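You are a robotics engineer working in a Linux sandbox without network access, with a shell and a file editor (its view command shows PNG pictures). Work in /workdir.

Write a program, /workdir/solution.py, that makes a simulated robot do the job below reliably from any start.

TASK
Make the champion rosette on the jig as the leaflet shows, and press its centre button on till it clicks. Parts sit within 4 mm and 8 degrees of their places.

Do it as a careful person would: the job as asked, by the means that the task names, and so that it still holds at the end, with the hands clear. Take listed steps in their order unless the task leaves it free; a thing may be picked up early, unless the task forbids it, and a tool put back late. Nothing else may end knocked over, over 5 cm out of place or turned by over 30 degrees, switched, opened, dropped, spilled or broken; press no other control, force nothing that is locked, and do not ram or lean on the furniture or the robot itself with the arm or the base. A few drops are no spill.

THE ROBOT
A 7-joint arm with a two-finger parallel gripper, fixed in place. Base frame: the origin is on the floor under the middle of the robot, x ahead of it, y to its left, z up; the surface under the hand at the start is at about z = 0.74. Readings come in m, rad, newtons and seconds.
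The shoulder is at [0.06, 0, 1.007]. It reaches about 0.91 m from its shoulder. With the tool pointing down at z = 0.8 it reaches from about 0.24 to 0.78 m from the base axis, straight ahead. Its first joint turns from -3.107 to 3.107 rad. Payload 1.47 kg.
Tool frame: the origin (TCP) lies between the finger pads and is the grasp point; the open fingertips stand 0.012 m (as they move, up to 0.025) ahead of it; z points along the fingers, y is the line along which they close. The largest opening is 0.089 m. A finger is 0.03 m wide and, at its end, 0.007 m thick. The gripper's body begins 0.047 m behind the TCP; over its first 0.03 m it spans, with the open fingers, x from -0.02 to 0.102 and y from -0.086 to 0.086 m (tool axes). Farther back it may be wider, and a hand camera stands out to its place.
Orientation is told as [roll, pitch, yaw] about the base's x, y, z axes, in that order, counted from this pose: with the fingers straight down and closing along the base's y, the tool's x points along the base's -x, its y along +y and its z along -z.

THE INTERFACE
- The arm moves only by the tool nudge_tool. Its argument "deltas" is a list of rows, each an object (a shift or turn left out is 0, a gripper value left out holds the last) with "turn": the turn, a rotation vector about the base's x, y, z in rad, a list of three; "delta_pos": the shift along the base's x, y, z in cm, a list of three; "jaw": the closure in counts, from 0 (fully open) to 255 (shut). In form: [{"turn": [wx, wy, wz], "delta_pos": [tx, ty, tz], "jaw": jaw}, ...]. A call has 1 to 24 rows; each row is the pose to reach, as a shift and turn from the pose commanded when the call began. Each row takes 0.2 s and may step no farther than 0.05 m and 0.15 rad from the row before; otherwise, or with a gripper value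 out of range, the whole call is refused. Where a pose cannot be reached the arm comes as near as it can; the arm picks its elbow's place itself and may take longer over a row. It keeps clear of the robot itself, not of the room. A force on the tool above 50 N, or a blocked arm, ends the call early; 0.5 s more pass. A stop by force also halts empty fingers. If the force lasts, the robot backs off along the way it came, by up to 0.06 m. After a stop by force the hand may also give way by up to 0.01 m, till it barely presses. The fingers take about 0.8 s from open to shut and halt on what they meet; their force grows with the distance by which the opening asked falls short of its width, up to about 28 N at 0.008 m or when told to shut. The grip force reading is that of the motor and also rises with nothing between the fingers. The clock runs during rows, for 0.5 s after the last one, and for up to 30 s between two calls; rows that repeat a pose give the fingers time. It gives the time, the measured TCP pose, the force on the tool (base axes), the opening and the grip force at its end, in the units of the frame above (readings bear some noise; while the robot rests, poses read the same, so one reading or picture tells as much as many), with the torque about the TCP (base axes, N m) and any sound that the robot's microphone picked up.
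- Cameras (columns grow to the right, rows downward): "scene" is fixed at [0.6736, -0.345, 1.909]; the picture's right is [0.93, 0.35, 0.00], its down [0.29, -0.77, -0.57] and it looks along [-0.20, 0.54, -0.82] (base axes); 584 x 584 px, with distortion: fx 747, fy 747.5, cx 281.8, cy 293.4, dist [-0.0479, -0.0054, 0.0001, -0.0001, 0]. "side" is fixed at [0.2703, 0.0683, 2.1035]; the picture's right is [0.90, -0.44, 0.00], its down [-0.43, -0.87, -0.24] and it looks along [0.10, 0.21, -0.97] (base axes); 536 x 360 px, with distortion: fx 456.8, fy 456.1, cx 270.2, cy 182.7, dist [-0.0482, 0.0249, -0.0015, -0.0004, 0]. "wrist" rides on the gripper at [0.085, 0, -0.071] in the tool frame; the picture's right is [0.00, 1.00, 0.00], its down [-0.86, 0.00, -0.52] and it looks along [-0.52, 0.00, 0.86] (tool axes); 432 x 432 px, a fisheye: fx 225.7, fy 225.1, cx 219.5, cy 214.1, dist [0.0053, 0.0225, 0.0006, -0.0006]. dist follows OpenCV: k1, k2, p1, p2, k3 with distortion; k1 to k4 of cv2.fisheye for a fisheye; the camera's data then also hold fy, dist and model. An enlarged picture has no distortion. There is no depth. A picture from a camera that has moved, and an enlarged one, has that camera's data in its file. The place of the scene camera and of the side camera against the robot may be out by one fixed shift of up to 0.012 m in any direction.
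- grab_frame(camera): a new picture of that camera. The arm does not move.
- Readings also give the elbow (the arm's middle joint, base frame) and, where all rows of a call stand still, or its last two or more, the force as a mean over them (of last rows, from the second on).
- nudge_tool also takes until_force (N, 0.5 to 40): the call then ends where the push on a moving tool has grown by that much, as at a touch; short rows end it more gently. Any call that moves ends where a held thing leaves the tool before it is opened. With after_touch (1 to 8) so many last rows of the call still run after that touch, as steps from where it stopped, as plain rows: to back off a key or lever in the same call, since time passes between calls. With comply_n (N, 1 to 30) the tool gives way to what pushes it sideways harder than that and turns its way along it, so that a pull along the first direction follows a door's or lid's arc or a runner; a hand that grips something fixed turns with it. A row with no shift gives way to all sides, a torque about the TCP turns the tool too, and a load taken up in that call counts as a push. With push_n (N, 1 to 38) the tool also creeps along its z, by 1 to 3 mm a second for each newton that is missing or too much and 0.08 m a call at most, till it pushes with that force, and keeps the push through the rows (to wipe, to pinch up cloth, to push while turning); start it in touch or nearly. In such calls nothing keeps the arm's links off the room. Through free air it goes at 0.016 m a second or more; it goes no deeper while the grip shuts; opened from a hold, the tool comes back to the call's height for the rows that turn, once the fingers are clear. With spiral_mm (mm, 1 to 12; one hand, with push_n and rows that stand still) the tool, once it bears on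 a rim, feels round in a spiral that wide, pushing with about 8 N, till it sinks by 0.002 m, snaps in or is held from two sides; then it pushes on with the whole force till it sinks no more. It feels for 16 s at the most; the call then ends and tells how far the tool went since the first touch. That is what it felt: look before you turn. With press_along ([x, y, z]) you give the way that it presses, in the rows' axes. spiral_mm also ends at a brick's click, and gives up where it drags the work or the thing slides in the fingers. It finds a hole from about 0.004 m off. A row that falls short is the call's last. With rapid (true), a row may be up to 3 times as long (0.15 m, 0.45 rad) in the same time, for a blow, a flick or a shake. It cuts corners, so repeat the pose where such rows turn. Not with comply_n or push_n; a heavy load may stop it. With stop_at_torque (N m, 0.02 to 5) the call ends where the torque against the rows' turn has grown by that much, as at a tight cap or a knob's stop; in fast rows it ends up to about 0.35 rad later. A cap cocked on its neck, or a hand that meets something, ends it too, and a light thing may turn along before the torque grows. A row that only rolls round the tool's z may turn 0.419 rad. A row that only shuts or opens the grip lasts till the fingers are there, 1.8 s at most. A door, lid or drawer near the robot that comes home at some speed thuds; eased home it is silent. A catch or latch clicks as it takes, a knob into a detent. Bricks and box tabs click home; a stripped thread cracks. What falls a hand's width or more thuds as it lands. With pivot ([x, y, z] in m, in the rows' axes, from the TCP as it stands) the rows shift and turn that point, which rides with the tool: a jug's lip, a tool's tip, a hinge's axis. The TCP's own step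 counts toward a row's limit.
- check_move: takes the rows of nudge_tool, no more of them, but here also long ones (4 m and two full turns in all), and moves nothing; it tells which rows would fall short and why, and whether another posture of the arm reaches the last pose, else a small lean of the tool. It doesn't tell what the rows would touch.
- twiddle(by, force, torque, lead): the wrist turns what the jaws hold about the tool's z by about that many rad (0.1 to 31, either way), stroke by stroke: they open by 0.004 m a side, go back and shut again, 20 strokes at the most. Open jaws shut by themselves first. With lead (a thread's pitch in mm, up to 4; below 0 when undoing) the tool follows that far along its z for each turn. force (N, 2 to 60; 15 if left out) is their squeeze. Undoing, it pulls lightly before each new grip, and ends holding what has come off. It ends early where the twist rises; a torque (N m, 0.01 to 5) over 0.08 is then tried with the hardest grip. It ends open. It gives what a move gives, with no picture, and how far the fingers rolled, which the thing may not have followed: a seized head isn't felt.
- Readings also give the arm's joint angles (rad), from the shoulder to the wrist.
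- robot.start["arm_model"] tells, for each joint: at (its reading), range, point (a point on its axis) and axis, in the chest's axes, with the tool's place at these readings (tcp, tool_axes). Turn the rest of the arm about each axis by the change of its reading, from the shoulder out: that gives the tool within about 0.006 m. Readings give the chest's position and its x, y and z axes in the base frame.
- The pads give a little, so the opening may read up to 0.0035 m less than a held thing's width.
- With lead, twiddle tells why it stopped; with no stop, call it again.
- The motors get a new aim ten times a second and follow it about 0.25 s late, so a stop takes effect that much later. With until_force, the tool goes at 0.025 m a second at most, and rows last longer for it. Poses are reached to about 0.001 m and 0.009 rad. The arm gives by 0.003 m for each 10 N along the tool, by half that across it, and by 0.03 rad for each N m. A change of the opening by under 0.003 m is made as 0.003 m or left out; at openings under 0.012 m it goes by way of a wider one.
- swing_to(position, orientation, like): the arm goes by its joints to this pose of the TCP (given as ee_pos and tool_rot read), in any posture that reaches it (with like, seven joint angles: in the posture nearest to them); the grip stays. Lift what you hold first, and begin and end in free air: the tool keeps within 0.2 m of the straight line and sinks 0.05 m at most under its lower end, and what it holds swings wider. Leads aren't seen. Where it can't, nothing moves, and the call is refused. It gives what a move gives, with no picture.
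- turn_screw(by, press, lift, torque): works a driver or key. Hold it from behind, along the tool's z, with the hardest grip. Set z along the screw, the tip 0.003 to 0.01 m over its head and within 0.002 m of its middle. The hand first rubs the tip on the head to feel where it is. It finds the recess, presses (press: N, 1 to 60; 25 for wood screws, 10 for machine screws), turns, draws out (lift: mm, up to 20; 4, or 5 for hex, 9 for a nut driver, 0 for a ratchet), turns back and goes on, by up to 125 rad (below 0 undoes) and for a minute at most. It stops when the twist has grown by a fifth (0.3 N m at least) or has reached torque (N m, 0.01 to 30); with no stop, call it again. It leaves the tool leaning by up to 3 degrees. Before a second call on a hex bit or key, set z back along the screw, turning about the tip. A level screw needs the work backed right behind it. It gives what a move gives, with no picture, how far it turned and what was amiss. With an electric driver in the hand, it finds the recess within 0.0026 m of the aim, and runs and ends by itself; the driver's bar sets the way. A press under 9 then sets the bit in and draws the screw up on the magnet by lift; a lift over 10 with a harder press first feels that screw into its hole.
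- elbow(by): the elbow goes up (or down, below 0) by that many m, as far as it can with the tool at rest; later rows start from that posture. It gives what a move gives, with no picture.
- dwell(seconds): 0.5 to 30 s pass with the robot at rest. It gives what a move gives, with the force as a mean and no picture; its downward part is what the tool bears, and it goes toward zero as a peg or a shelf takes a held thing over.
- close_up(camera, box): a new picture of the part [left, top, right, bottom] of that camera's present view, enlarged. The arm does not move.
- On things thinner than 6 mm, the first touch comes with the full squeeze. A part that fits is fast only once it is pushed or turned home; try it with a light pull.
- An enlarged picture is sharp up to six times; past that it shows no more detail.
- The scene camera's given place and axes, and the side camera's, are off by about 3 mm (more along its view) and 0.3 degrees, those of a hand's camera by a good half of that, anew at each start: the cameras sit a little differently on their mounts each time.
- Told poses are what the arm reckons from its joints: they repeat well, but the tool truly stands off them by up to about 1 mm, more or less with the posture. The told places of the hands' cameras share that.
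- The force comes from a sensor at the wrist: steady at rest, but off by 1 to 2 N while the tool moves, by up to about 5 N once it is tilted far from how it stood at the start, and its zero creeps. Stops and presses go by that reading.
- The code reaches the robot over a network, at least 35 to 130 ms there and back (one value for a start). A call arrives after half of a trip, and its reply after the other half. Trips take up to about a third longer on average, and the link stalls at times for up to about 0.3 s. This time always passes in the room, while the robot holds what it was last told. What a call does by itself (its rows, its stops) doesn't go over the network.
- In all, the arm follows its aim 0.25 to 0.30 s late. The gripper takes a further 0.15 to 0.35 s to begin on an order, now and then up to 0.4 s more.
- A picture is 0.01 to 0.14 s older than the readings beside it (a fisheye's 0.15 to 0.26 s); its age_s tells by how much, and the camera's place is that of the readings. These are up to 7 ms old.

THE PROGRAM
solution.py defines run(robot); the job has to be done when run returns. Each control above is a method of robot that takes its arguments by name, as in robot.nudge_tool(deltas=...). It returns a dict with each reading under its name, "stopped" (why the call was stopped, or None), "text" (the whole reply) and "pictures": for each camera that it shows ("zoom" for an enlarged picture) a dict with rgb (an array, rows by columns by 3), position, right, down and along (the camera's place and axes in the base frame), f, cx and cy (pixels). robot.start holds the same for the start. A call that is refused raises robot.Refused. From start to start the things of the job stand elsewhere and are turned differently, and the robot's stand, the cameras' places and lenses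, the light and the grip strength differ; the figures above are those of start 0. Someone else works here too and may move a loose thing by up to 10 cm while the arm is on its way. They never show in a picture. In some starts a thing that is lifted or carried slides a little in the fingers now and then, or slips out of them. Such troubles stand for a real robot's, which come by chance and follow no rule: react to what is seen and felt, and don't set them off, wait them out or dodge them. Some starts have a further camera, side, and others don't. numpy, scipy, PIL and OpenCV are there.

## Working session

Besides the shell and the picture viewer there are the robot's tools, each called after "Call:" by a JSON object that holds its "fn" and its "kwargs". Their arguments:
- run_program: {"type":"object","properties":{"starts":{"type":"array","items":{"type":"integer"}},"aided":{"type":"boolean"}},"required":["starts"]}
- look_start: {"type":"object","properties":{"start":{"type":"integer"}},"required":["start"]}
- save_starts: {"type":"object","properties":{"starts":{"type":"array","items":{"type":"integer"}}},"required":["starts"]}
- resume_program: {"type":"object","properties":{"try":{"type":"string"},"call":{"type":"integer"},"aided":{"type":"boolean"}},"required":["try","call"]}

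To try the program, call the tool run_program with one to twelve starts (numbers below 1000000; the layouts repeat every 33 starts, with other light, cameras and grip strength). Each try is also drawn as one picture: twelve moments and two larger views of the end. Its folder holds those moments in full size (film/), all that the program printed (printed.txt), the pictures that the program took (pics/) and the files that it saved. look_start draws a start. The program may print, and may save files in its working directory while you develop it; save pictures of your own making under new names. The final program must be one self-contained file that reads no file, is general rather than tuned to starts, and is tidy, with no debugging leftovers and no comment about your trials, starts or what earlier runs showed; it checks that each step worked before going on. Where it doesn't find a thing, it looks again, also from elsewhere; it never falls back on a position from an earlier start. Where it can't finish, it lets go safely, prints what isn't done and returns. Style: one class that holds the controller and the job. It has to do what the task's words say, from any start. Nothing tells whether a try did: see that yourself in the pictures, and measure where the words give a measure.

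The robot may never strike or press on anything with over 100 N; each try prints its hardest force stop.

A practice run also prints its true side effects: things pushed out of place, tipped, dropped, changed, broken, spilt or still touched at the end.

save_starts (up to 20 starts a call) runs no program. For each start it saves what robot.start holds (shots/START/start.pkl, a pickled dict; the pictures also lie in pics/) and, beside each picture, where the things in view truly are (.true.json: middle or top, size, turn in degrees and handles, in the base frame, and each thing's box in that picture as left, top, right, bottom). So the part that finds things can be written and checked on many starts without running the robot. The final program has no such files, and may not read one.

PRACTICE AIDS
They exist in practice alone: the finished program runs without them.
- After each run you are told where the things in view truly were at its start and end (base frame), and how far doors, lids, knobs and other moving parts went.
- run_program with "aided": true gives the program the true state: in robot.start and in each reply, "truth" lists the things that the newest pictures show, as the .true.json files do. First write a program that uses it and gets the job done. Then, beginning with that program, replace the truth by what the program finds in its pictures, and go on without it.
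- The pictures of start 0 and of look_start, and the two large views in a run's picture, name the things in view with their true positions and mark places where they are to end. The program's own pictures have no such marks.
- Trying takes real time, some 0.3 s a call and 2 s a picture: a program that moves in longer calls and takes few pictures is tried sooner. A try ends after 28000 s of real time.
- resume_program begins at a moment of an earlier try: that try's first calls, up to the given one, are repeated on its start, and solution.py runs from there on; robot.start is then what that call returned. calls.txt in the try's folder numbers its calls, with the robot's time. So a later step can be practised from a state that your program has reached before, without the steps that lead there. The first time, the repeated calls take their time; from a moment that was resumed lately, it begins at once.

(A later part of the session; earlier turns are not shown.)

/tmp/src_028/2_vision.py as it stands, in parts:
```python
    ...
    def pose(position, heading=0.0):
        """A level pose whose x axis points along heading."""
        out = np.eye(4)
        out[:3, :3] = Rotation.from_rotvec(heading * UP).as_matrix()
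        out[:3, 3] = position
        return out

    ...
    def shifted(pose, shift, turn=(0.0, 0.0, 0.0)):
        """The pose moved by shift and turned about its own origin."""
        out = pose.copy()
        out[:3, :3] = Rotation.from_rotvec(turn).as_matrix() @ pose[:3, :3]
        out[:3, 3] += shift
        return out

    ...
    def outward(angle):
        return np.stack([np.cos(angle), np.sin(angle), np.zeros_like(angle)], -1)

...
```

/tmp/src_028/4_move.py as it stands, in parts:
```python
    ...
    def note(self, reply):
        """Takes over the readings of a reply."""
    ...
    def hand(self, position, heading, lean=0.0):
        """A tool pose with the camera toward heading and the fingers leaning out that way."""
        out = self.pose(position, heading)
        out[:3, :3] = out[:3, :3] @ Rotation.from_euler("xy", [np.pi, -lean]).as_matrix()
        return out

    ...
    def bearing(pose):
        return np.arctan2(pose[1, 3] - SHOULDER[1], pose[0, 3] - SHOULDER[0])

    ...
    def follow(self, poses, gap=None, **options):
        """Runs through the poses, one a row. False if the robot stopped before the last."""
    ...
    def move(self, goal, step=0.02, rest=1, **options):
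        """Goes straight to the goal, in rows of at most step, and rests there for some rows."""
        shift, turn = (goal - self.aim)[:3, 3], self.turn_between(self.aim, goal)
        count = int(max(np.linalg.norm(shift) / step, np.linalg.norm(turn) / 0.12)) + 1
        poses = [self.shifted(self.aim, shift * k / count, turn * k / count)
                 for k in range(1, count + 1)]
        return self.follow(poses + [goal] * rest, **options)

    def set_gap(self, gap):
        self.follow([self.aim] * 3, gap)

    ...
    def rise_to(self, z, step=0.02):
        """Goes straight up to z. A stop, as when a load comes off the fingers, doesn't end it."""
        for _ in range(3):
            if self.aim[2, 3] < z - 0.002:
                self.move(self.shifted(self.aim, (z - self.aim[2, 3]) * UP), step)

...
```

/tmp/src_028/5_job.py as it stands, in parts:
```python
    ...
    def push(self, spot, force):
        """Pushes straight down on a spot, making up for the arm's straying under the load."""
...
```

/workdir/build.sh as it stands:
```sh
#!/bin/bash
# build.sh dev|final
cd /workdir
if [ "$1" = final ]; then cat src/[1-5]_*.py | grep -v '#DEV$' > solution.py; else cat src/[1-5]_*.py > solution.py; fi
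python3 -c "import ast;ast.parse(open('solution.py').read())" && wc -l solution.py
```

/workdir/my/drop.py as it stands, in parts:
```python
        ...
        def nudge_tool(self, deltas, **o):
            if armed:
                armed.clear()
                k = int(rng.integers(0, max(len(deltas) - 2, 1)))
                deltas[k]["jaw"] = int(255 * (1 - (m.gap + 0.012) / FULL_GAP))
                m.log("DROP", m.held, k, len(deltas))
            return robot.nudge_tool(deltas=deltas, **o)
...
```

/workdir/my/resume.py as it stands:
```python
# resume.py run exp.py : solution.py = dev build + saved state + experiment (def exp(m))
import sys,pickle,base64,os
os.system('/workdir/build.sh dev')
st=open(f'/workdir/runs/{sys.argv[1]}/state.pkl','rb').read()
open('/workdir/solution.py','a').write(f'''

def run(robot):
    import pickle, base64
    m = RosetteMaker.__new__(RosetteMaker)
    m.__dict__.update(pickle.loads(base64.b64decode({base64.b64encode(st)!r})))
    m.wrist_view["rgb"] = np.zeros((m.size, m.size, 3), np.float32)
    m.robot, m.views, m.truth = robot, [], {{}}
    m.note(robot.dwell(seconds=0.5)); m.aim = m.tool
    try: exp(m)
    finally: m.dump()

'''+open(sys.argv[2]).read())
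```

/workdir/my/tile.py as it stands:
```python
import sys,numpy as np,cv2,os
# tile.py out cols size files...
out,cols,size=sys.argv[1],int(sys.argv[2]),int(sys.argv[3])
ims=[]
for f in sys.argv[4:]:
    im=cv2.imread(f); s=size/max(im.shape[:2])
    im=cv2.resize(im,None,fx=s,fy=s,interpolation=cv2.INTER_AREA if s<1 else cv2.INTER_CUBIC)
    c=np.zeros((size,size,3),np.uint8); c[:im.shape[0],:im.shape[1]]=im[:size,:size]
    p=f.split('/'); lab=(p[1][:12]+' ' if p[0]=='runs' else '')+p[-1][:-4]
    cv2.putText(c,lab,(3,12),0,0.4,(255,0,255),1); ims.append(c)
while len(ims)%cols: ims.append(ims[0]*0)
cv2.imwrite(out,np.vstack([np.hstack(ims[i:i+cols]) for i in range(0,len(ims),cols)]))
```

Call:
{"fn": "resume_program", "kwargs": {"try": "029_start242", "call": 221, "aided": true}}

```text
start 242: the program ran to its end; ended at 317 s after 7 calls; force stops 0; side effects: none; picture: runs/030_start242/film.png
truly, at the start (base frame, m): backing disc middle [0.344, 0.615, 0.755], turned 41.0 degrees; red streamer middle [0.185, 0.54, 0.753], turned -33.0 degrees; yellow streamer middle [0.139, 0.57, 0.753], turned -33.0 degrees; blue streamer middle [0.231, 0.51, 0.753], turned -33.0 degrees; blue frill middle [0.615, 0.31, 0.749], turned -100.0 degrees; red frill middle [0.447, 0.235, 0.748], turned -168.0 degrees; yellow frill middle [0.813, 0.197, 0.746], turned 123.0 degrees; centre button middle [0.622, 0.131, 0.747], turned 149.0 degrees; streamer rest middle [0.182, 0.536, 0.746], turned -33.0 degrees
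truly, at the end (base frame, m): backing disc middle [0.535, 0.477, 0.771], turned -87.0 degrees; red streamer middle [0.487, 0.527, 0.76], turned -135.0 degrees; yellow streamer middle [0.48, 0.435, 0.759], turned -53.0 degrees; blue streamer middle [0.476, 0.44, 0.761], turned -58.0 degrees; blue frill middle [0.536, 0.477, 0.773], turned -91.0 degrees; red frill middle [0.536, 0.477, 0.775], turned -160.0 degrees; yellow frill middle [0.536, 0.477, 0.776], turned 140.0 degrees; centre button middle [0.535, 0.477, 0.782], turned -155.0 degrees; rosette leaflet middle [0.667, 0.643, 0.873], turned -53.0 degrees; streamer rest middle [0.182, 0.536, 0.746], turned -33.0 degrees
310.6 [464.2 462.6 792.5] [0.2, -0.4, 0.3] [0.06, 0.03, 0.0] 0.004 0.0 None
[('blue frill', [0.536, 0.477, 0.773], 2), ('red frill', [0.536, 0.477, 0.775], 2), ('yellow frill', [0.536, 0.477, 0.776], 2), ('centre button', [0.535, 0.477, 0.782], 0)]
312.4 [463.8 462.6 792.1] [0.4, -0.3, 0.1] [0.05, 0.07, 0.0] 0.004 0.1 None
314.0 [463.8 462.6 792.1] [0.5, -0.5, 0.0] [0.07, 0.07, 0.0] 0.004 0.1 None
315.6 [463.8 462.6 792.1] [0.5, -0.4, 0.1] [0.07, 0.07, 0.0] 0.004 0.1 None
[('blue frill', [0.536, 0.477, 0.773], 2), ('red frill', [0.536, 0.477, 0.775], 2), ('yellow frill', [0.536, 0.477, 0.776], 2), ('centre button', [0.535, 0.477, 0.782], 0)]
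```

Call:
{"fn": "save_starts", "kwargs": {"starts": [1000,1001,1002,1003,1004,1005,1006,1007,1008,1009,1010,1011,1012,1013,1014,1015,1016,1017,1018,1019]}}

```text
shots/1000: start.pkl, pics/000_scene.true.json, pics/000_wrist.true.json, pics/000_side.true.json
shots/1001: start.pkl, pics/000_scene.true.json, pics/000_wrist.true.json, pics/000_side.true.json
shots/1002: start.pkl, pics/000_scene.true.json, pics/000_wrist.true.json, pics/000_side.true.json
shots/1003: start.pkl, pics/000_scene.true.json, pics/000_wrist.true.json, pics/000_side.true.json
shots/1004: start.pkl, pics/000_scene.true.json, pics/000_wrist.true.json, pics/000_side.true.json
shots/1005: start.pkl, pics/000_scene.true.json, pics/000_wrist.true.json, pics/000_side.true.json
shots/1006: start.pkl, pics/000_scene.true.json, pics/000_wrist.true.json, pics/000_side.true.json
shots/1007: start.pkl, pics/000_scene.true.json, pics/000_wrist.true.json, pics/000_side.true.json
shots/1008: start.pkl, pics/000_scene.true.json, pics/000_wrist.true.json, pics/000_side.true.json
shots/1009: start.pkl, pics/000_scene.true.json, pics/000_wrist.true.json, pics/000_side.true.json
shots/1010: start.pkl, pics/000_scene.true.json, pics/000_wrist.true.json, pics/000_side.true.json
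shots/1011: start.pkl, pics/000_scene.true.json, pics/000_wrist.true.json, pics/000_side.true.json
shots/1012: start.pkl, pics/000_scene.true.json, pics/000_wrist.true.json, pics/000_side.true.json
shots/1013: start.pkl, pics/000_scene.true.json, pics/000_wrist.true.json, pics/000_side.true.json
shots/1014: start.pkl, pics/000_scene.true.json, pics/000_wrist.true.json, pics/000_side.true.json
shots/1015: start.pkl, pics/000_scene.true.json, pics/000_wrist.true.json, pics/000_side.true.json
shots/1016: start.pkl, pics/000_scene.true.json, pics/000_wrist.true.json, pics/000_side.true.json
shots/1017: start.pkl, pics/000_scene.true.json, pics/000_wrist.true.json, pics/000_side.true.json
shots/1018: start.pkl, pics/000_scene.true.json, pics/000_wrist.true.json, pics/000_side.true.json
shots/1019: start.pkl, pics/000_scene.true.json, pics/000_wrist.true.json, pics/000_side.true.json
```

```bash
cd /workdir && grep "measure backing disc  \|measure .* frill  " runs/029_start242/log.txt | cut -c1-150; cat > solution.py <<'E'
def run(robot):
    s = robot.start
    print(s['t'], s['ee_pos'], s['wrist_force'], s['moment'], s['finger_gap'], s['grasp_force'])
    print([(t['name'], t.get('centre'), t.get('yaw'), t.get('tilt')) for t in s.get('truth') or []])
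    for i in range(9):
        r = robot.grab_frame(camera='wrist')
        print(r.get('t'), r.get('ee_pos'), r.get('wrist_force'), r['pictures']['wrist'].get('age_s'), [(t['name'][:8], t.get('centre'), t.get('yaw'), t.get('tilt')) for t in r['truth'] if 'button' in t['name'] or 'blue frill' in t['name'] or 'disc' in t['name']])
E
```

```text
[41.1]   measure backing disc  {'centre': [0.344, 0.615, 0.755], 'yaw': 41.0, 'tilt': 0, 'foot_top_z': [0.74, 0.77]}
[65.7]   measure backing disc  {'centre': [0.467, 0.466, 0.768], 'yaw': 21.0, 'tilt': 0, 'foot_top_z': [0.753, 0.783]}
[168.7]   measure blue frill  {'centre': [0.615, 0.31, 0.749], 'yaw': -100.0, 'tilt': 0, 'foot_top_z': [0.74, 0.759]}
[195.2]   measure blue frill  {'centre': [0.467, 0.466, 0.77], 'yaw': -84.0, 'tilt': 1, 'foot_top_z': [0.759, 0.78]}
[200.1]   measure red frill  {'centre': [0.447, 0.235, 0.748], 'yaw': -168.0, 'tilt': 0, 'foot_top_z': [0.74, 0.755]}
[226.5]   measure red frill  {'centre': [0.467, 0.467, 0.771], 'yaw': -155.0, 'tilt': 0, 'foot_top_z': [0.764, 0.779]}
[233.9]   measure yellow frill  {'centre': [0.813, 0.197, 0.746], 'yaw': 123.0, 'tilt': 0, 'foot_top_z': [0.74, 0.752]}
[260.7]   measure yellow frill  {'centre': [0.466, 0.467, 0.773], 'yaw': 153.0, 'tilt': 0, 'foot_top_z': [0.767, 0.779]}
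```

Call:
{"fn": "resume_program", "kwargs": {"try": "029_start242", "call": 221, "aided": true}}

```text
start 242: the program ran to its end; ended at 311 s after 9 calls; force stops 0; side effects: none; picture: runs/032_start242/film.png
truly, at the start (base frame, m): backing disc middle [0.344, 0.615, 0.755], turned 41.0 degrees; red streamer middle [0.185, 0.54, 0.753], turned -33.0 degrees; yellow streamer middle [0.139, 0.57, 0.753], turned -33.0 degrees; blue streamer middle [0.231, 0.51, 0.753], turned -33.0 degrees; blue frill middle [0.615, 0.31, 0.749], turned -100.0 degrees; red frill middle [0.447, 0.235, 0.748], turned -168.0 degrees; yellow frill middle [0.813, 0.197, 0.746], turned 123.0 degrees; centre button middle [0.622, 0.131, 0.747], turned 149.0 degrees; streamer rest middle [0.182, 0.536, 0.746], turned -33.0 degrees
truly, at the end (base frame, m): red streamer middle [0.487, 0.527, 0.76], turned -135.0 degrees; yellow streamer middle [0.48, 0.435, 0.759], turned -53.0 degrees; blue streamer middle [0.476, 0.44, 0.761], turned -58.0 degrees; blue frill middle [0.536, 0.477, 0.773], turned -91.0 degrees; red frill middle [0.536, 0.477, 0.775], turned -160.0 degrees; yellow frill middle [0.536, 0.477, 0.776], turned 140.0 degrees; centre button middle [0.535, 0.477, 0.782], turned -155.0 degrees; rosette leaflet middle [0.667, 0.643, 0.873], turned -53.0 degrees; streamer rest middle [0.182, 0.536, 0.746], turned -33.0 degrees
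309.5 [0.4676, 0.4667, 0.8097] [-0.5, -2.4, 23.7] [-0.13, 0.16, 0.01] 0.0 21.6
[('red streamer', [0.404, 0.438, 0.757], -64.0, 1), ('yellow streamer', [0.438, 0.404, 0.758], -24.0, 1), ('blue streamer', [0.418, 0.417, 0.76], -44.0, 1), ('blue frill', [0.467, 0.467, 0.769], -84.0, 1), ('red frill', [0.467, 0.467, 0.771], -154.0, 1), ('yellow frill', [0.466, 0.467, 0.773], 153.0, 1), ('centre button', [0.467, 0.467, 0.779], -45.0, 1), ('rosette leaflet', [0.667, 0.643, 0.873], -53.0, 0), ('streamer rest', [0.182, 0.536, 0.746], -33.0, 0)]
None None None 0.181 [('blue fri', [0.467, 0.467, 0.769], -84.0, 1), ('centre b', [0.467, 0.467, 0.779], -45.0, 1)]
None None None 0.168 [('blue fri', [0.467, 0.467, 0.769], -84.0, 1), ('centre b', [0.467, 0.467, 0.779], -45.0, 1)]
None None None 0.168 [('blue fri', [0.467, 0.467, 0.769], -84.0, 1), ('centre b', [0.467, 0.467, 0.779], -45.0, 1)]
None None None 0.165 [('blue fri', [0.477, 0.454, 0.773], 107.0, 1), ('centre b', [0.478, 0.454, 0.782], 80.0, 0)]
None None None 0.151 [('blue fri', [0.532, 0.476, 0.774], -96.0, 2), ('centre b', [0.532, 0.476, 0.783], -157.0, 0)]
None None None 0.171 [('blue fri', [0.536, 0.477, 0.773], -91.0, 2), ('centre b', [0.535, 0.477, 0.782], -155.0, 0)]
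None None None 0.168 [('blue fri', [0.536, 0.477, 0.773], -91.0, 2), ('centre b', [0.535, 0.477, 0.782], -155.0, 0)]
None None None 0.178 [('blue fri', [0.536, 0.477, 0.773], -91.0, 2), ('centre b', [0.535, 0.477, 0.782], -155.0, 0)]
None None None 0.175 [('blue fri', [0.536, 0.477, 0.773], -91.0, 2), ('centre b', [0.535, 0.477, 0.782], -155.0, 0)]
```

```bash
cd /workdir && ls runs/032_start242/pics/*.png; python3 my/tile.py /tmp/a.png 3 480 $(ls runs/032_start242/pics/*wrist.png | head -6)
```

```text
runs/032_start242/pics/258_wrist.png
runs/032_start242/pics/259_wrist.png
runs/032_start242/pics/260_wrist.png
runs/032_start242/pics/261_wrist.png
runs/032_start242/pics/262_wrist.png
runs/032_start242/pics/263_wrist.png
runs/032_start242/pics/264_wrist.png
runs/032_start242/pics/265_wrist.png
runs/032_start242/pics/266_wrist.png
```

View /tmp/a.png

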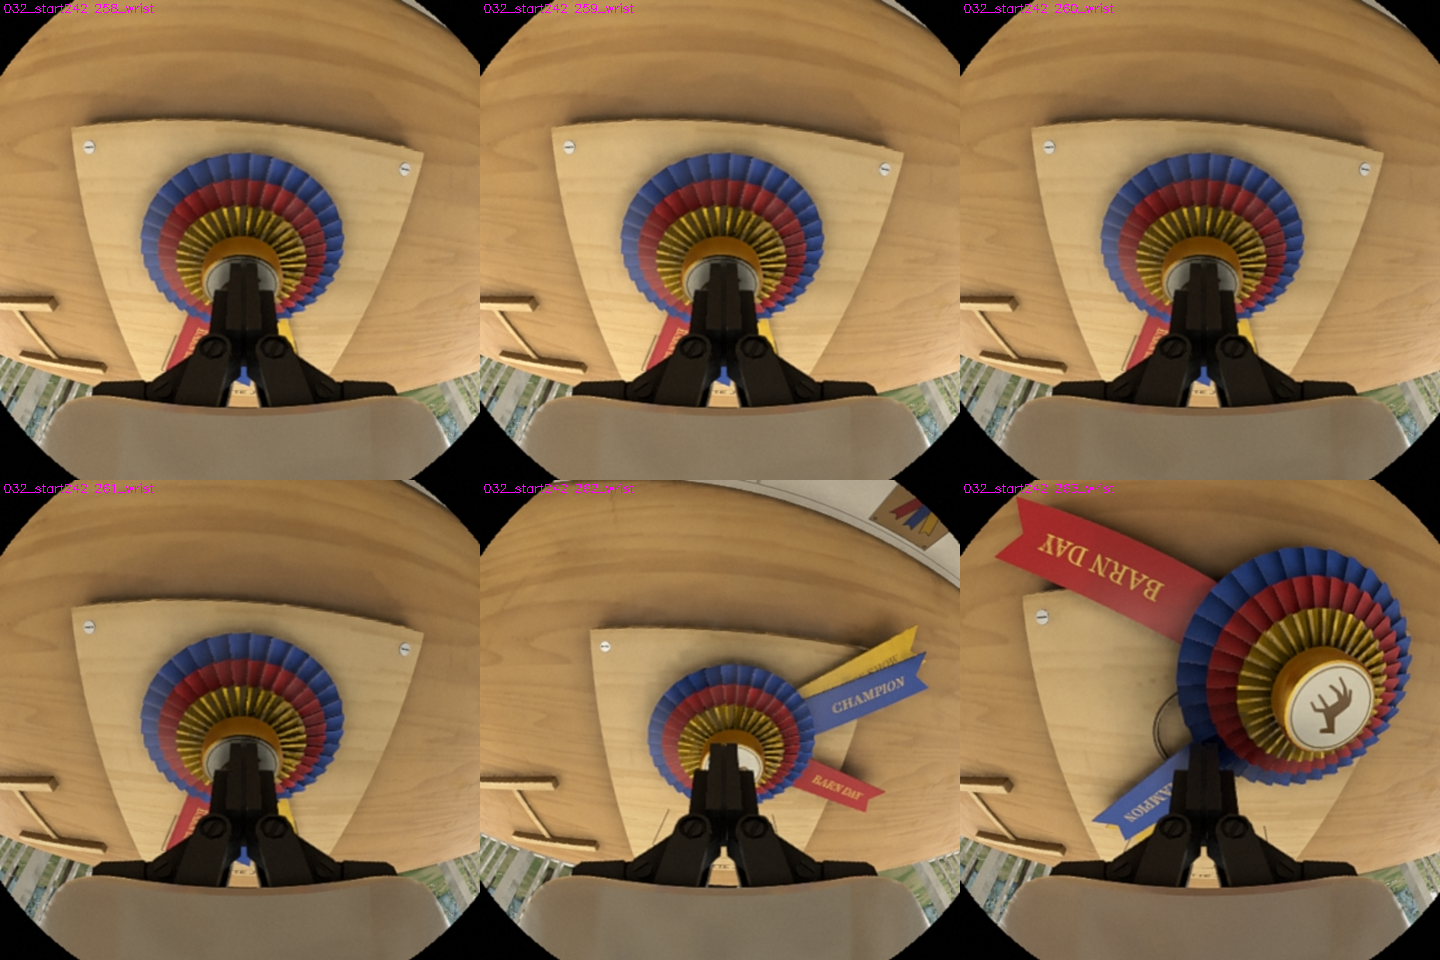

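```bash
cd /workdir && cat > /tmp/exp2.py <<'E'
def show(m, tag=''):
    print(tag, m.reply['t'], np.round(m.tool[:3,3]*1e3,1), m.reply['wrist_force'], m.reply['moment'], m.gap, m.reply['grasp_force'], m.reply.get('stopped') or '', m.reply.get('heard') or '')
def exp(m):
    spot = m.tool[:3,3].copy()
    show(m)
    m.note(m.robot.dwell(seconds=20)); show(m,'hold')
    for f in (24, 30, 36):
        m.push(spot, f); show(m, f)
        m.note(m.robot.dwell(seconds=20)); show(m,'hold')
        if m.reply['wrist_force'][2] < 5: break
E
python3 my/resume.py 029_start242 /tmp/exp2.py
```

```text
1381 solution.py
```

Call:
{"fn": "resume_program", "kwargs": {"try": "029_start242", "call": 220, "aided": true}}

```text
start 242: the program ran to its end; ended at 396 s after 8 calls; force stops 0; side effects: ro button is still touched; picture: runs/033_start242/film.png
truly, at the start (base frame, m): backing disc middle [0.344, 0.615, 0.755], turned 41.0 degrees; red streamer middle [0.185, 0.54, 0.753], turned -33.0 degrees; yellow streamer middle [0.139, 0.57, 0.753], turned -33.0 degrees; blue streamer middle [0.231, 0.51, 0.753], turned -33.0 degrees; blue frill middle [0.615, 0.31, 0.749], turned -100.0 degrees; red frill middle [0.447, 0.235, 0.748], turned -168.0 degrees; yellow frill middle [0.813, 0.197, 0.746], turned 123.0 degrees; centre button middle [0.622, 0.131, 0.747], turned 149.0 degrees; streamer rest middle [0.182, 0.536, 0.746], turned -33.0 degrees
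truly, at the end (base frame, m): backing disc middle [0.467, 0.468, 0.767], turned 22.0 degrees; red streamer middle [0.404, 0.438, 0.757], turned -64.0 degrees; yellow streamer middle [0.438, 0.404, 0.758], turned -24.0 degrees; blue streamer middle [0.419, 0.417, 0.76], turned -44.0 degrees; blue frill middle [0.467, 0.467, 0.769], turned -84.0 degrees; red frill middle [0.467, 0.467, 0.771], turned -154.0 degrees; yellow frill middle [0.466, 0.468, 0.773], turned 153.0 degrees; centre button middle [0.467, 0.467, 0.779], turned -45.0 degrees; rosette leaflet middle [0.667, 0.643, 0.873], turned -53.0 degrees; streamer rest middle [0.182, 0.536, 0.746], turned -33.0 degrees
 309.2 [467.8 467.  810.6] [-0.4, -1.4, 19.0] [0.04, 0.03, 0.01] 0.0 21.9  
hold 329.8 [467.9 467.  810.6] [-0.2, -1.3, 19.1] [0.04, 0.06, 0.0] 0.0 22.4  
24 331.2 [467.7 466.6 809.9] [-0.5, -2.5, 23.6] [-0.06, 0.13, 0.01] 0.0 21.9  snap
hold 351.9 [467.8 466.6 809.9] [-0.6, -2.7, 23.8] [-0.03, 0.11, 0.01] 0.0 22.0  
30 353.3 [467.7 466.6 809.8] [-1.3, -3.9, 30.8] [-0.15, 0.18, 0.01] 0.0 21.6  
hold 373.9 [467.8 466.6 809.8] [-1.1, -3.8, 30.8] [-0.17, 0.21, 0.01] 0.0 22.5  
36 375.3 [467.7 466.6 809.8] [-0.9, -4.3, 35.9] [-0.2, 0.29, 0.01] 0.0 22.0  
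hold 395.9 [467.7 466.6 809.8] [-1.0, -4.4, 36.0] [-0.18, 0.28, 0.01] 0.0 21.7
```

```bash
cd /workdir && cat > solution.py <<'E'
def run(robot):
    def show(s, tag=''):
        print(tag, s['t'], s['ee_pos'], s['wrist_force'], s['moment'], s['finger_gap'], s['grasp_force'], s.get('stopped') or '', s.get('heard') or '')
        return s
    show(robot.start)
    show(robot.nudge_tool(deltas=[dict(delta_pos=[-0.1, -0.11, 0])] * 3, push_n=27))
    for i in range(4):
        show(robot.dwell(seconds=0.5))
    for i in range(20):
        s = robot.nudge_tool(deltas=[dict(delta_pos=[0, 0, 0])] * 24, push_n=24 + 3 * (i % 2))
        s = robot.dwell(seconds=25)
        if s['wrist_force'][2] < 5 or i % 5 == 0: show(s)
        if s['wrist_force'][2] < 5: break
E
```

```text
(no output)
```

Call:
{"fn": "resume_program", "kwargs": {"try": "029_start242", "call": 220, "aided": true}}

```text
start 242: the program ran to its end; ended at 935 s after 45 calls; force stops 0; side effects: ro button is still touched; picture: runs/034_start242/film.png
truly, at the start (base frame, m): backing disc middle [0.344, 0.615, 0.755], turned 41.0 degrees; red streamer middle [0.185, 0.54, 0.753], turned -33.0 degrees; yellow streamer middle [0.139, 0.57, 0.753], turned -33.0 degrees; blue streamer middle [0.231, 0.51, 0.753], turned -33.0 degrees; blue frill middle [0.615, 0.31, 0.749], turned -100.0 degrees; red frill middle [0.447, 0.235, 0.748], turned -168.0 degrees; yellow frill middle [0.813, 0.197, 0.746], turned 123.0 degrees; centre button middle [0.622, 0.131, 0.747], turned 149.0 degrees; streamer rest middle [0.182, 0.536, 0.746], turned -33.0 degrees
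truly, at the end (base frame, m): red streamer middle [0.405, 0.437, 0.757], turned -64.0 degrees; yellow streamer middle [0.439, 0.404, 0.758], turned -24.0 degrees; blue streamer middle [0.419, 0.416, 0.76], turned -43.0 degrees; blue frill middle [0.467, 0.468, 0.769], turned -84.0 degrees; red frill middle [0.467, 0.467, 0.771], turned -155.0 degrees; yellow frill middle [0.467, 0.468, 0.773], turned 156.0 degrees; centre button middle [0.466, 0.467, 0.779], turned -45.0 degrees; rosette leaflet middle [0.667, 0.643, 0.873], turned -53.0 degrees; streamer rest middle [0.182, 0.536, 0.746], turned -33.0 degrees
 308.1 [0.4677, 0.467, 0.8106] [-0.6, -1.4, 19.4] [0.04, 0.03, 0.0] 0.0 21.6  
 309.3 [0.4676, 0.4666, 0.8098] [-1.4, -3.6, 26.8] [-0.16, 0.17, 0.02] 0.0 22.1  snap
 310.4 [0.4677, 0.4666, 0.8098] [-1.5, -3.7, 26.6] [-0.16, 0.16, 0.01] 0.0 22.4  
 311.5 [0.4677, 0.4666, 0.8098] [-1.2, -3.6, 26.7] [-0.17, 0.19, 0.01] 0.0 21.9  
 312.6 [0.4677, 0.4666, 0.8098] [-1.3, -3.6, 26.8] [-0.17, 0.18, 0.01] 0.0 22.0  
 313.7 [0.4677, 0.4666, 0.8098] [-1.4, -3.7, 26.8] [-0.16, 0.17, 0.0] 0.0 21.8  
 344.9 [0.4677, 0.4666, 0.8098] [-0.7, -3.0, 25.2] [-0.16, 0.17, 0.01] 0.0 22.4  
 500.2 [0.4675, 0.4666, 0.8098] [0.4, -1.9, 26.3] [-0.12, 0.19, 0.02] 0.0 22.5  
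 655.6 [0.4689, 0.4672, 0.8102] [3.0, -0.7, 23.7] [-0.02, 0.21, 0.02] 0.0 22.5  
 811.0 [0.4685, 0.4673, 0.8101] [2.0, -2.4, 26.7] [-0.04, 0.24, 0.04] 0.0 21.9
```

```bash
cd /workdir && cat > /tmp/exp2.py <<'E'
def show(m, tag=''):
    print(tag, m.reply['t'], np.round(m.tool[:3,3]*1e3,1), m.reply['wrist_force'], m.reply['moment'], m.gap, m.reply['grasp_force'], m.reply.get('stopped') or '', m.reply.get('heard') or '')
def exp(m):
    base = m.tool.copy(); rng = np.random.default_rng(1)
    out = m.outward(m.bearing(base))
    for gap in (0.013, 0.004):
        m.move(m.shifted(base, 0.006*UP)); m.set_gap(gap)
        for i in range(70):
            b = m.shifted(base, rng.uniform(-1,1,3)*[.001,.001,0], rng.uniform(-.2,.2)*UP)
            f = rng.uniform(20, 34)
            def at(k): return m.shifted(b, -(0.0015 + ARM_GIVE*f*k)*UP - ARM_STRAY*f*k*out)
            m.follow([m.shifted(b, 0.003*UP)]*2 + [at(k) for k in (0,.25,.5,.75,1,1,1)])
            if i % 35 == 0 or m.reply['wrist_force'][2] < 10 or m.reply['stopped']: show(m, (gap, i, round(f)))
            if m.reply['wrist_force'][2] < 5: return
            m.follow([at(k) for k in (.75,.5,.25,0)] + [m.shifted(b, 0.003*UP)])
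        m.rise_to(m.jig[2,3]+.1); m.set_gap(.06)
        r = m.robot.grab_frame(camera='wrist')
        print([(t['name'][:8], t.get('yaw')) for t in r['truth']])
E
python3 my/resume.py 029_start242 /tmp/exp2.py
```

```text
1381 solution.py
```

Call:
{"fn": "resume_program", "kwargs": {"try": "029_start242", "call": 216, "aided": true}}

```text
start 242: the program crashed; ended at 306 s after 4 calls; force stops 0; side effects: none; picture: runs/035_start242/film.png
truly, at the start (base frame, m): backing disc middle [0.344, 0.615, 0.755], turned 41.0 degrees; red streamer middle [0.185, 0.54, 0.753], turned -33.0 degrees; yellow streamer middle [0.139, 0.57, 0.753], turned -33.0 degrees; blue streamer middle [0.231, 0.51, 0.753], turned -33.0 degrees; blue frill middle [0.615, 0.31, 0.749], turned -100.0 degrees; red frill middle [0.447, 0.235, 0.748], turned -168.0 degrees; yellow frill middle [0.813, 0.197, 0.746], turned 123.0 degrees; centre button middle [0.622, 0.131, 0.747], turned 149.0 degrees; streamer rest middle [0.182, 0.536, 0.746], turned -33.0 degrees
truly, at the end (base frame, m): backing disc middle [0.467, 0.467, 0.768], turned 22.0 degrees; red streamer middle [0.404, 0.438, 0.757], turned -64.0 degrees; yellow streamer middle [0.438, 0.404, 0.758], turned -24.0 degrees; blue streamer middle [0.418, 0.417, 0.759], turned -44.0 degrees; blue frill middle [0.467, 0.467, 0.769], turned -84.0 degrees; red frill middle [0.467, 0.467, 0.771], turned -155.0 degrees; yellow frill middle [0.466, 0.467, 0.773], turned 153.0 degrees; centre button middle [0.466, 0.467, 0.781], turned -45.0 degrees; rosette leaflet middle [0.667, 0.643, 0.873], turned -53.0 degrees; streamer rest middle [0.182, 0.536, 0.746], turned -33.0 degrees
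Traceback (most recent call last):
  File "solution.py", line 1391, in run
    try: exp(m)
         ~~~^^^
  File "solution.py", line 1405, in exp
    m.follow([m.shifted(b, 0.003*UP)]*2 + [at(k) for k in (0,.25,.5,.75,1,1,1)])
    ~~~~~~~~^^^^^^^^^^^^^^^^^^^^^^^^^^^^^^^^^^^^^^^^^^^^^^^^^^^^^^^^^^^^^^^^^^^^
  File "solution.py", line 631, in follow
    self.note(self.robot.nudge_tool(deltas=rows, **options))
              ~~~~~~~~~~~~~~~~~~~~~^^^^^^^^^^^^^^^^^^^^^^^^
Refused: row 1 steps farther than a row can; nothing moved
```

```bash
cd /workdir && sed -i 's/rng.uniform(-.2,.2)/rng.uniform(-.06,.06)/' /tmp/exp2.py && python3 my/resume.py 029_start242 /tmp/exp2.py
```

```text
1381 solution.py
```

Call:
{"fn": "resume_program", "kwargs": {"try": "029_start242", "call": 216, "aided": true}}

```text
start 242: the program ran to its end; ended at 330 s after 14 calls; force stops 0; side effects: ro button is still touched; picture: runs/036_start242/film.png
truly, at the start (base frame, m): backing disc middle [0.344, 0.615, 0.755], turned 41.0 degrees; red streamer middle [0.185, 0.54, 0.753], turned -33.0 degrees; yellow streamer middle [0.139, 0.57, 0.753], turned -33.0 degrees; blue streamer middle [0.231, 0.51, 0.753], turned -33.0 degrees; blue frill middle [0.615, 0.31, 0.749], turned -100.0 degrees; red frill middle [0.447, 0.235, 0.748], turned -168.0 degrees; yellow frill middle [0.813, 0.197, 0.746], turned 123.0 degrees; centre button middle [0.622, 0.131, 0.747], turned 149.0 degrees; streamer rest middle [0.182, 0.536, 0.746], turned -33.0 degrees
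truly, at the end (base frame, m): red streamer middle [0.404, 0.437, 0.757], turned -64.0 degrees; yellow streamer middle [0.438, 0.404, 0.758], turned -24.0 degrees; blue streamer middle [0.418, 0.416, 0.76], turned -44.0 degrees; blue frill middle [0.466, 0.467, 0.769], turned -85.0 degrees; red frill middle [0.466, 0.467, 0.771], turned -155.0 degrees; yellow frill middle [0.466, 0.467, 0.773], turned 153.0 degrees; centre button middle [0.466, 0.467, 0.779], turned -51.0 degrees; rosette leaflet middle [0.667, 0.643, 0.873], turned -53.0 degrees; streamer rest middle [0.182, 0.536, 0.746], turned -33.0 degrees
(0.013, 0, 24) 308.2 [466.9 467.5 812.1] [2.3, 0.9, 11.5] [0.06, 0.07, 0.0] 0.0128 0.1  
(0.013, 5, 34) 329.9 [466.2 465.3 811.3] [-0.5, -1.7, 3.8] [0.0, 0.06, 0.0] 0.0096 0.1 stopped in row 9: the arm was blocked; the commanded pose is now the measured one
```

```bash
cd /workdir && cat > /tmp/exp2.py <<'E'
def show(m, tag=''):
    print(tag, m.reply['t'], np.round(m.tool[:3,3]*1e3,1), m.reply['wrist_force'], m.reply['moment'], m.gap, m.reply['grasp_force'], m.reply.get('stopped') or '', m.reply.get('heard') or '')
def exp(m):
    base = m.tool.copy(); rng = np.random.default_rng(1)
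    for gap in (0.013, 0.004):
        m.move(m.shifted(base, 0.006*UP)); m.set_gap(gap)
        for i in range(40):
            b = m.shifted(base, rng.uniform(-1,1,3)*[.001,.001,0])
            m.move(m.shifted(b, 0.001*UP), step=0.003)
            f = rng.uniform(24, 36)
            for force in (4, 14, f, 14, 4):
                m.push(b[:3,3], force)
                if i == 0 or (force == f and (i % 13 == 0 or m.reply['wrist_force'][2] < 10)) or m.reply['stopped']: show(m, (gap, i, round(force)))
                if force == f and m.reply['wrist_force'][2] < 5: return
            m.rise_to(base[2,3] + 0.004)
        m.rise_to(m.jig[2,3]+.1); m.set_gap(.06)
        r = m.robot.grab_frame(camera='wrist')
        print([(t['name'][:8], t.get('yaw')) for t in r['truth']])
E
python3 my/resume.py 029_start242 /tmp/exp2.py
```

```text
1381 solution.py
```

Call:
{"fn": "resume_program", "kwargs": {"try": "029_start242", "call": 216, "aided": true}}

```text
start 242: the program ran to its end; ended at 1099 s after 584 calls; force stops 0; side effects: none; picture: runs/037_start242/film.png
truly, at the start (base frame, m): backing disc middle [0.344, 0.615, 0.755], turned 41.0 degrees; red streamer middle [0.185, 0.54, 0.753], turned -33.0 degrees; yellow streamer middle [0.139, 0.57, 0.753], turned -33.0 degrees; blue streamer middle [0.231, 0.51, 0.753], turned -33.0 degrees; blue frill middle [0.615, 0.31, 0.749], turned -100.0 degrees; red frill middle [0.447, 0.235, 0.748], turned -168.0 degrees; yellow frill middle [0.813, 0.197, 0.746], turned 123.0 degrees; centre button middle [0.622, 0.131, 0.747], turned 149.0 degrees; streamer rest middle [0.182, 0.536, 0.746], turned -33.0 degrees
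truly, at the end (base frame, m): red streamer middle [0.45, 0.706, 0.744], turned -156.0 degrees; yellow streamer middle [0.45, 0.707, 0.745], turned -156.0 degrees; blue streamer middle [0.45, 0.706, 0.746], turned -156.0 degrees; blue frill middle [0.478, 0.643, 0.757], turned 114.0 degrees; red frill middle [0.477, 0.643, 0.758], turned 34.0 degrees; yellow frill middle [0.478, 0.643, 0.76], turned -41.0 degrees; centre button middle [0.478, 0.643, 0.766], turned 165.0 degrees; rosette leaflet middle [0.67, 0.645, 0.873], turned -54.0 degrees; streamer rest middle [0.182, 0.536, 0.746], turned -33.0 degrees
(0.013, 0, 4) 308.5 [468.  468.1 812.7] [0.0, -0.2, 4.1] [0.04, 0.09, 0.0] 0.0128 0.0  
(0.013, 0, 14) 309.9 [467.7 468.3 812.2] [0.5, -1.4, 14.0] [-0.02, 0.13, 0.0] 0.0128 0.1  
(0.013, 0, 35) 311.3 [467.6 468.  810.3] [-2.5, -4.0, 34.3] [-0.2, 0.22, 0.0] 0.0136 1.4  snap
(0.013, 0, 14) 312.8 [467.9 467.8 810.7] [0.2, 0.5, 14.6] [0.0, 0.08, 0.0] 0.0128 0.2  
(0.013, 0, 4) 314.2 [467.8 467.8 811.5] [0.1, -0.4, 5.3] [0.03, 0.03, 0.0] 0.0128 0.0  
(0.013, 13, 25) 443.9 [464.  464.7 778.4] [-6.4, -10.0, 25.4] [-0.29, 0.45, 0.0] 0.0131 1.0  
(0.013, 26, 26) 572.6 [465.4 463.1 778.4] [-8.0, -11.6, 26.9] [-0.2, 0.48, -0.01] 0.0131 0.1  
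(0.013, 39, 34) 698.8 [462.8 461.5 778.4] [-9.3, -12.8, 27.9] [-0.27, 0.41, -0.01] 0.0131 0.7  
[('red stre', -156.0), ('yellow s', -156.0), ('blue str', -156.0), ('blue fri', 114.0), ('red fril', 34.0), ('yellow f', -41.0), ('centre b', 165.0), ('rosette ', -54.0), ('streamer', -33.0)]
(0.004, 0, 4) 712.4 [467.1 467.2 804.9] [0.5, -0.8, 0.3] [0.13, 0.08, 0.0] 0.0035 0.0  
(0.004, 0, 14) 713.8 [465.1 466.1 782.3] [0.7, -1.0, 0.5] [0.16, 0.09, 0.01] 0.0035 0.1  
(0.004, 0, 32) 715.2 [463.6 463.8 778. ] [-7.8, -11.1, 29.8] [-0.37, 0.43, 0.03] 0.0035 0.1  
(0.004, 0, 14) 716.7 [468.3 467.5 778.2] [-4.1, -6.4, 12.8] [-0.11, 0.19, -0.03] 0.0035 0.1  
(0.004, 0, 4) 718.1 [468.5 468.6 778.1] [-0.5, -2.2, 3.2] [0.06, 0.08, -0.01] 0.0035 0.1  
(0.004, 13, 31) 841.1 [464.  462.8 778. ] [-11.0, -15.3, 30.7] [-0.19, 0.41, -0.02] 0.0035 0.1  
(0.004, 26, 36) 966.5 [463.9 462.5 777.9] [-9.1, -12.6, 32.0] [-0.39, 0.5, 0.01] 0.0035 0.0  
(0.004, 39, 25) 1091.9 [464.4 464.  778. ] [-7.7, -10.5, 24.8] [-0.19, 0.4, 0.0] 0.0035 0.0  
[('red stre', -156.0), ('yellow s', -156.0), ('blue str', -156.0), ('blue fri', 114.0), ('red fril', 34.0), ('yellow f', -41.0), ('centre b', 165.0), ('rosette ', -54.0), ('streamer', -33.0)]
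```

```bash
cd /workdir; cut -c1-130 runs/037_start242/log.txt | head -70
```

```text
[304.4] EXTRA {'stopped': 'stopped in row 2: the held thing left the tool; the commanded pose is now the measured one'}
[308.5]   press 4 [ 0.28 -0.    0.9 ] [0.0, -0.2, 4.1] None [-0.43 -1.11 -0.  ]
[309.9]   press 14 [-0.02  0.2   0.4 ] [0.5, -1.4, 14.0] None [-1.71 -1.67 -0.  ]
[311.3] EXTRA {'heard': 'snap'}
[311.3]   press 35.384 [-0.12 -0.1  -1.5 ] [-2.5, -4.0, 34.3] None [-2.98 -3.98  0.  ]
[312.8]   press 14 [ 0.18 -0.3  -1.1 ] [0.2, 0.5, 14.6] None [2.64 2.81 0.  ]
[314.2]   press 4 [ 0.08 -0.3  -0.3 ] [0.1, -0.4, 5.3] None [1.39 2.14 0.  ]
[319.0]   press 4 [ 0.38 -0.05 -0.4 ] [0.7, -0.2, 3.9] None [-0.7  -0.53 -0.  ]
[320.4]   press 14 [ 0.38  0.25 -0.9 ] [-0.7, -2.4, 14.3] None [-1.72 -1.66  0.  ]
[321.8]   press 28.91 [ 0.38  0.55 -1.2 ] [-0.3, -2.7, 28.3] None [-2.6  -3.07  0.  ]
[323.3]   press 14 [ 0.28  0.25 -0.8 ] [1.7, 0.8, 14.7] None [1.64 1.37 0.  ]
[324.7]   press 4 [-0.02 -0.25 -0.5 ] [1.0, 0.8, 4.5] None [1.55 1.65 0.  ]
[329.5]   press 4 [-0.2   0.34 -0.3 ] [-0.3, -1.0, 4.4] None [-0.15 -0.44 -0.  ]
[330.9]   press 14 [-0.2   0.04 -0.6 ] [-0.5, -0.4, 13.0] None [-1.24 -2.1   0.  ]
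[332.4]   press 30.458 [-0.1   0.44 -1.1 ] [-1.8, -3.2, 29.2] None [-2.41 -3.    0.  ]
[333.8]   press 14 [ 0.    0.14 -0.7 ] [0.7, 0.4, 14.0] None [2.   1.55 0.  ]
[335.2]   press 4 [-0.1  -0.56 -0.5 ] [0.5, 0.4, 5.0] None [1.56 1.58 0.  ]
[339.9]   press 4 [-0.16 -0.18 -0.6 ] [0.5, -0.1, 4.1] None [-1.32 -0.95 -0.  ]
[341.4]   press 14 [-0.16  0.02 -1.  ] [-0.3, -1.6, 13.1] None [-1.19 -1.48  0.  ]
[342.8]   press 29.442 [-0.26  0.22 -1.3 ] [-1.0, -2.4, 28.9] None [-2.25 -3.    0.  ]
[344.2]   press 14 [ 0.14  0.22 -0.9 ] [0.5, -0.4, 13.9] None [2.25 1.85 0.  ]
[345.7]   press 4 [ 0.34 -0.48 -0.4 ] [0.0, 0.5, 5.0] None [1.37 1.35 0.  ]
[350.4]   press 4 [ 0.03 -0.21 -0.6 ] [-0.1, -1.7, 5.7] None [-0.62 -1.04 -0.  ]
[351.8]   press 14 [ 0.23 -0.21 -0.9 ] [-0.4, -1.9, 13.0] None [-1.25 -1.45  0.  ]
[353.3]   press 27.148 [-0.17 -0.21 -1.4 ] [-1.7, -3.8, 26.8] None [-2.34 -2.45  0.  ]
[354.7]   press 14 [-0.17 -0.31 -1.1 ] [0.1, -0.9, 14.6] None [1.74 1.7  0.  ]
[356.1]   press 4 [-0.07 -0.11 -0.4 ] [0.2, -0.2, 4.1] None [1.72 1.92 0.  ]
[360.9]   press 4 [ 0.1   0.04 -0.4 ] [0.0, -0.8, 4.2] None [-0.4  -0.63 -0.  ]
[362.3]   press 14 [ 0.2   0.24 -0.8 ] [-0.4, -1.2, 13.2] None [-1.52 -1.79  0.  ]
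[363.7]   press 35.769 [-0.2   0.04 -1.1 ] [-0.6, -2.7, 34.2] None [-3.53 -4.17  0.  ]
[365.2]   press 14 [ 0.2  -0.16 -0.7 ] [0.9, 0.6, 13.7] None [3.03 2.86 0.  ]
[366.6]   press 4 [ 0.3  -0.56 -0.7 ] [0.1, 0.9, 4.9] None [1.35 1.87 0.  ]
[371.3]   press 4 [-0.12 -0.15 -0.4 ] [-0.3, 0.0, 4.0] None [-0.24 -0.56 -0.  ]
[372.7]   press 14 [-0.22  0.05 -0.8 ] [-0.3, -1.1, 12.9] None [-1.37 -1.51  0.  ]
[374.2]   press 27.323 [-0.02  0.25 -1.1 ] [-1.4, -2.4, 27.5] None [-1.91 -2.62  0.  ]
[375.6]   press 14 [ 0.28  0.35 -0.8 ] [-0.2, 0.4, 13.9] None [1.75 1.59 0.  ]
[377.1]   press 4 [-0.22 -0.25 -0.4 ] [0.8, 1.2, 3.9] None [1.12 1.36 0.  ]
[381.8]   press 4 [-0.32  0.16 -0.4 ] [0.1, -1.2, 4.8] None [-1.2  -0.14 -0.  ]
[383.3]   press 14 [-0.22  0.16 -0.7 ] [-0.4, -1.6, 13.6] None [-0.99 -1.89  0.  ]
[384.7]   press 25.39 [-0.22  0.16 -1.2 ] [-0.9, -2.8, 25.3] None [-1.55 -2.38  0.  ]
[386.2]   press 14 [-0.02  0.16 -1.  ] [-0.8, -1.3, 14.7] None [1.7  1.25 0.  ]
[387.6]   press 4 [ 0.08 -0.44 -0.4 ] [-0.2, 0.4, 4.3] None [1.43 1.4  0.  ]
[392.4]   press 4 [-0.15 -0.15 -0.4 ] [-0.1, -0.6, 3.9] None [-0.43 -0.69 -0.  ]
[393.8]   press 14 [-0.25 -0.15 -0.8 ] [-0.6, -1.4, 13.6] None [-1.33 -1.62  0.  ]
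[395.2]   press 35.008 [-0.25  0.25 -1.3 ] [-1.6, -3.7, 33.3] None [-2.95 -3.63  0.  ]
[396.6]   press 14 [ 0.05  0.15 -0.9 ] [-0.5, 0.5, 14.6] None [2.77 2.34 0.  ]
[398.1]   press 4 [-0.35 -0.15 -0.4 ] [0.1, 1.0, 3.9] None [1.4  1.69 0.  ]
[402.8]   press 4 [-0.08  0.54 -0.7 ] [-0.1, -1.3, 4.4] None [-0.19 -0.31 -0.  ]
[404.3]   press 14 [-0.08  0.24 -1.  ] [-0.3, -1.3, 14.3] None [-1.32 -2.35  0.  ]
[405.7]   press 24.748 [ 0.12  0.34 -1.  ] [-0.6, -1.9, 24.7] None [-1.48 -2.19  0.  ]
[407.2]   press 14 [ 0.32  0.34 -0.7 ] [-0.3, -0.2, 14.2] None [1.33 1.12 0.  ]
[408.6]   press 4 [ -0.68  -2.46 -11.3 ] [0.6, -0.5, 0.3] None [1.1  1.32 0.  ]
[412.3]   press 4 [-0.78 -0.91 -6.2 ] [0.2, -0.6, 0.2] None [-1.08 -0.76 -0.  ]
[413.7]   press 14 [ -2.78  -1.91 -30.2 ] [-0.2, -0.6, 0.4] None [-1.18 -1.48  0.  ]
[415.1]   press 27.121 [ -3.38  -3.81 -33.6 ] [-8.8, -11.3, 26.6] None [-1.11 -2.63  0.  ]
[416.6]   press 14 [  0.22  -0.31 -33.4 ] [-4.8, -7.1, 13.5] None [3.75 4.03 0.  ]
[418.0]   press 4 [  0.42   0.29 -33.3 ] [-0.9, -1.9, 3.4] None [0.37 0.71 0.  ]
[421.7]   press 4 [-0.48 -0.62 -6.5 ] [0.6, -0.5, 0.5] None [ 0.35 -0.19 -0.  ]
[423.1]   press 14 [ -1.68  -2.42 -29.4 ] [0.2, -0.7, 0.3] None [-1.38 -1.7   0.  ]
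[424.5]   press 33.036 [ -3.58  -3.52 -33.5 ] [-8.4, -12.1, 30.3] None [-3.03 -3.12  0.  ]
[426.0]   press 14 [ -0.48  -0.32 -33.4 ] [-5.2, -5.6, 12.4] None [4.55 4.22 0.  ]
[427.4]   press 4 [  0.22   0.38 -33.4 ] [-2.1, -1.9, 4.1] None [0.84 0.79 0.  ]
[431.3]   press 4 [-0.4  -0.84 -7.3 ] [0.3, -0.4, 0.4] None [-1.17  0.21  0.  ]
[432.7]   press 14 [ -2.4   -2.04 -31.4 ] [0.6, -0.3, 0.3] None [-1.52 -1.48  0.  ]
[434.2]   press 33.445 [ -2.8   -3.44 -33.3 ] [-6.5, -9.2, 30.3] None [-2.29 -3.52  0.  ]
[435.6]   press 14 [ -0.2   -1.04 -33.5 ] [-3.8, -4.7, 11.7] None [4.08 4.63 0.  ]
[437.0]   press 4 [  0.5    0.66 -33.4 ] [-1.1, -2.1, 4.0] None [0.68 1.54 0.  ]
[441.0]   press 4 [-0.88 -0.4  -6.6 ] [0.3, -0.4, 0.4] None [-0.86 -0.86  0.  ]
[442.5]   press 14 [ -1.78  -2.4  -30.  ] [0.5, 0.1, 0.1] None [-1.03 -1.92  0.  ]
[443.9]   press 24.979 [ -3.08  -3.1  -33.4 ] [-6.4, -10.0, 25.4] None [-1.73 -1.71  0.  ]
```

```bash
cd /workdir && cat > my/wiggle.py <<'E'
def exp(m):
    rng = np.random.default_rng(SEED)
    face = np.array([0.467, 0.467, 0.7875])
    m.rise_to(0.83)
    heading = m.heading(m.tool) + TURN
    inset = 0.013 if LEAN else 0
    base = m.hand(face, heading, LEAN) @ m.pose((inset, 0, -0.0248))
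    m.move(m.shifted(base, 0.015*UP), gap=GAP, rest=4)
    m.move(m.shifted(base, -0.01*UP), step=0.001, until_force=3)
    base = m.tool.copy(); out = m.outward(m.bearing(base))
    for f in ((5, 14, 24, 30, 20, 10, 4) if SNAP else (4,)): m.push(base[:3,3], f)
    print('clicked', m.clicked, m.reply['wrist_force'], m.reply['t'])
    base = m.tool.copy(); z = base[2,3]
    for i in range(N):
        f = rng.uniform(14, 24) if SNAP else rng.uniform(10, 15)
        for force in (f, 4):
            m.push(base[:3,3], force)
            if m.tool[2,3] < z - 0.004 or m.reply['stopped']:
                print('OUT at cycle', i, force, m.reply['t'], m.reply['stopped'], m.tool[2,3]-z)
                if m.tool[2,3] < z - 0.004: return
    print('survived', m.reply['t'], m.clicked)
E
cat > my/wig.sh <<'E'
(echo "SEED,GAP,LEAN,TURN,SNAP,N=$1"; cat /workdir/my/wiggle.py) > /tmp/exp2.py; python3 /workdir/my/resume.py 029_start242 /tmp/exp2.py
E
chmod +x my/wig.sh; my/wig.sh 1,0.004,0,0,1,200
```

```text
1381 solution.py
```

Call:
{"fn": "resume_program", "kwargs": {"try": "029_start242", "call": 216}}

```text
start 242: the program ran to its end; ended at 897 s after 411 calls; force stops 0; side effects: ro button is still touched; picture: runs/038_start242/film.png
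truly, at the start (base frame, m): backing disc middle [0.344, 0.615, 0.755], turned 41.0 degrees; red streamer middle [0.185, 0.54, 0.753], turned -33.0 degrees; yellow streamer middle [0.139, 0.57, 0.753], turned -33.0 degrees; blue streamer middle [0.231, 0.51, 0.753], turned -33.0 degrees; blue frill middle [0.615, 0.31, 0.749], turned -100.0 degrees; red frill middle [0.447, 0.235, 0.748], turned -168.0 degrees; yellow frill middle [0.813, 0.197, 0.746], turned 123.0 degrees; centre button middle [0.622, 0.131, 0.747], turned 149.0 degrees; streamer rest middle [0.182, 0.536, 0.746], turned -33.0 degrees
truly, at the end (base frame, m): red streamer middle [0.532, 0.487, 0.757], turned 107.0 degrees; yellow streamer middle [0.422, 0.413, 0.757], turned -40.0 degrees; blue streamer middle [0.436, 0.404, 0.759], turned -26.0 degrees; blue frill middle [0.466, 0.466, 0.769], turned -56.0 degrees; red frill middle [0.466, 0.466, 0.771], turned -123.0 degrees; yellow frill middle [0.466, 0.466, 0.773], turned -178.0 degrees; centre button middle [0.467, 0.466, 0.779], turned -1.0 degrees; rosette leaflet middle [0.667, 0.643, 0.873], turned -53.0 degrees; streamer rest middle [0.182, 0.536, 0.746], turned -33.0 degrees
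clicked True [-0.6, -0.7, 4.4] 320.3
survived 897.0 True
```

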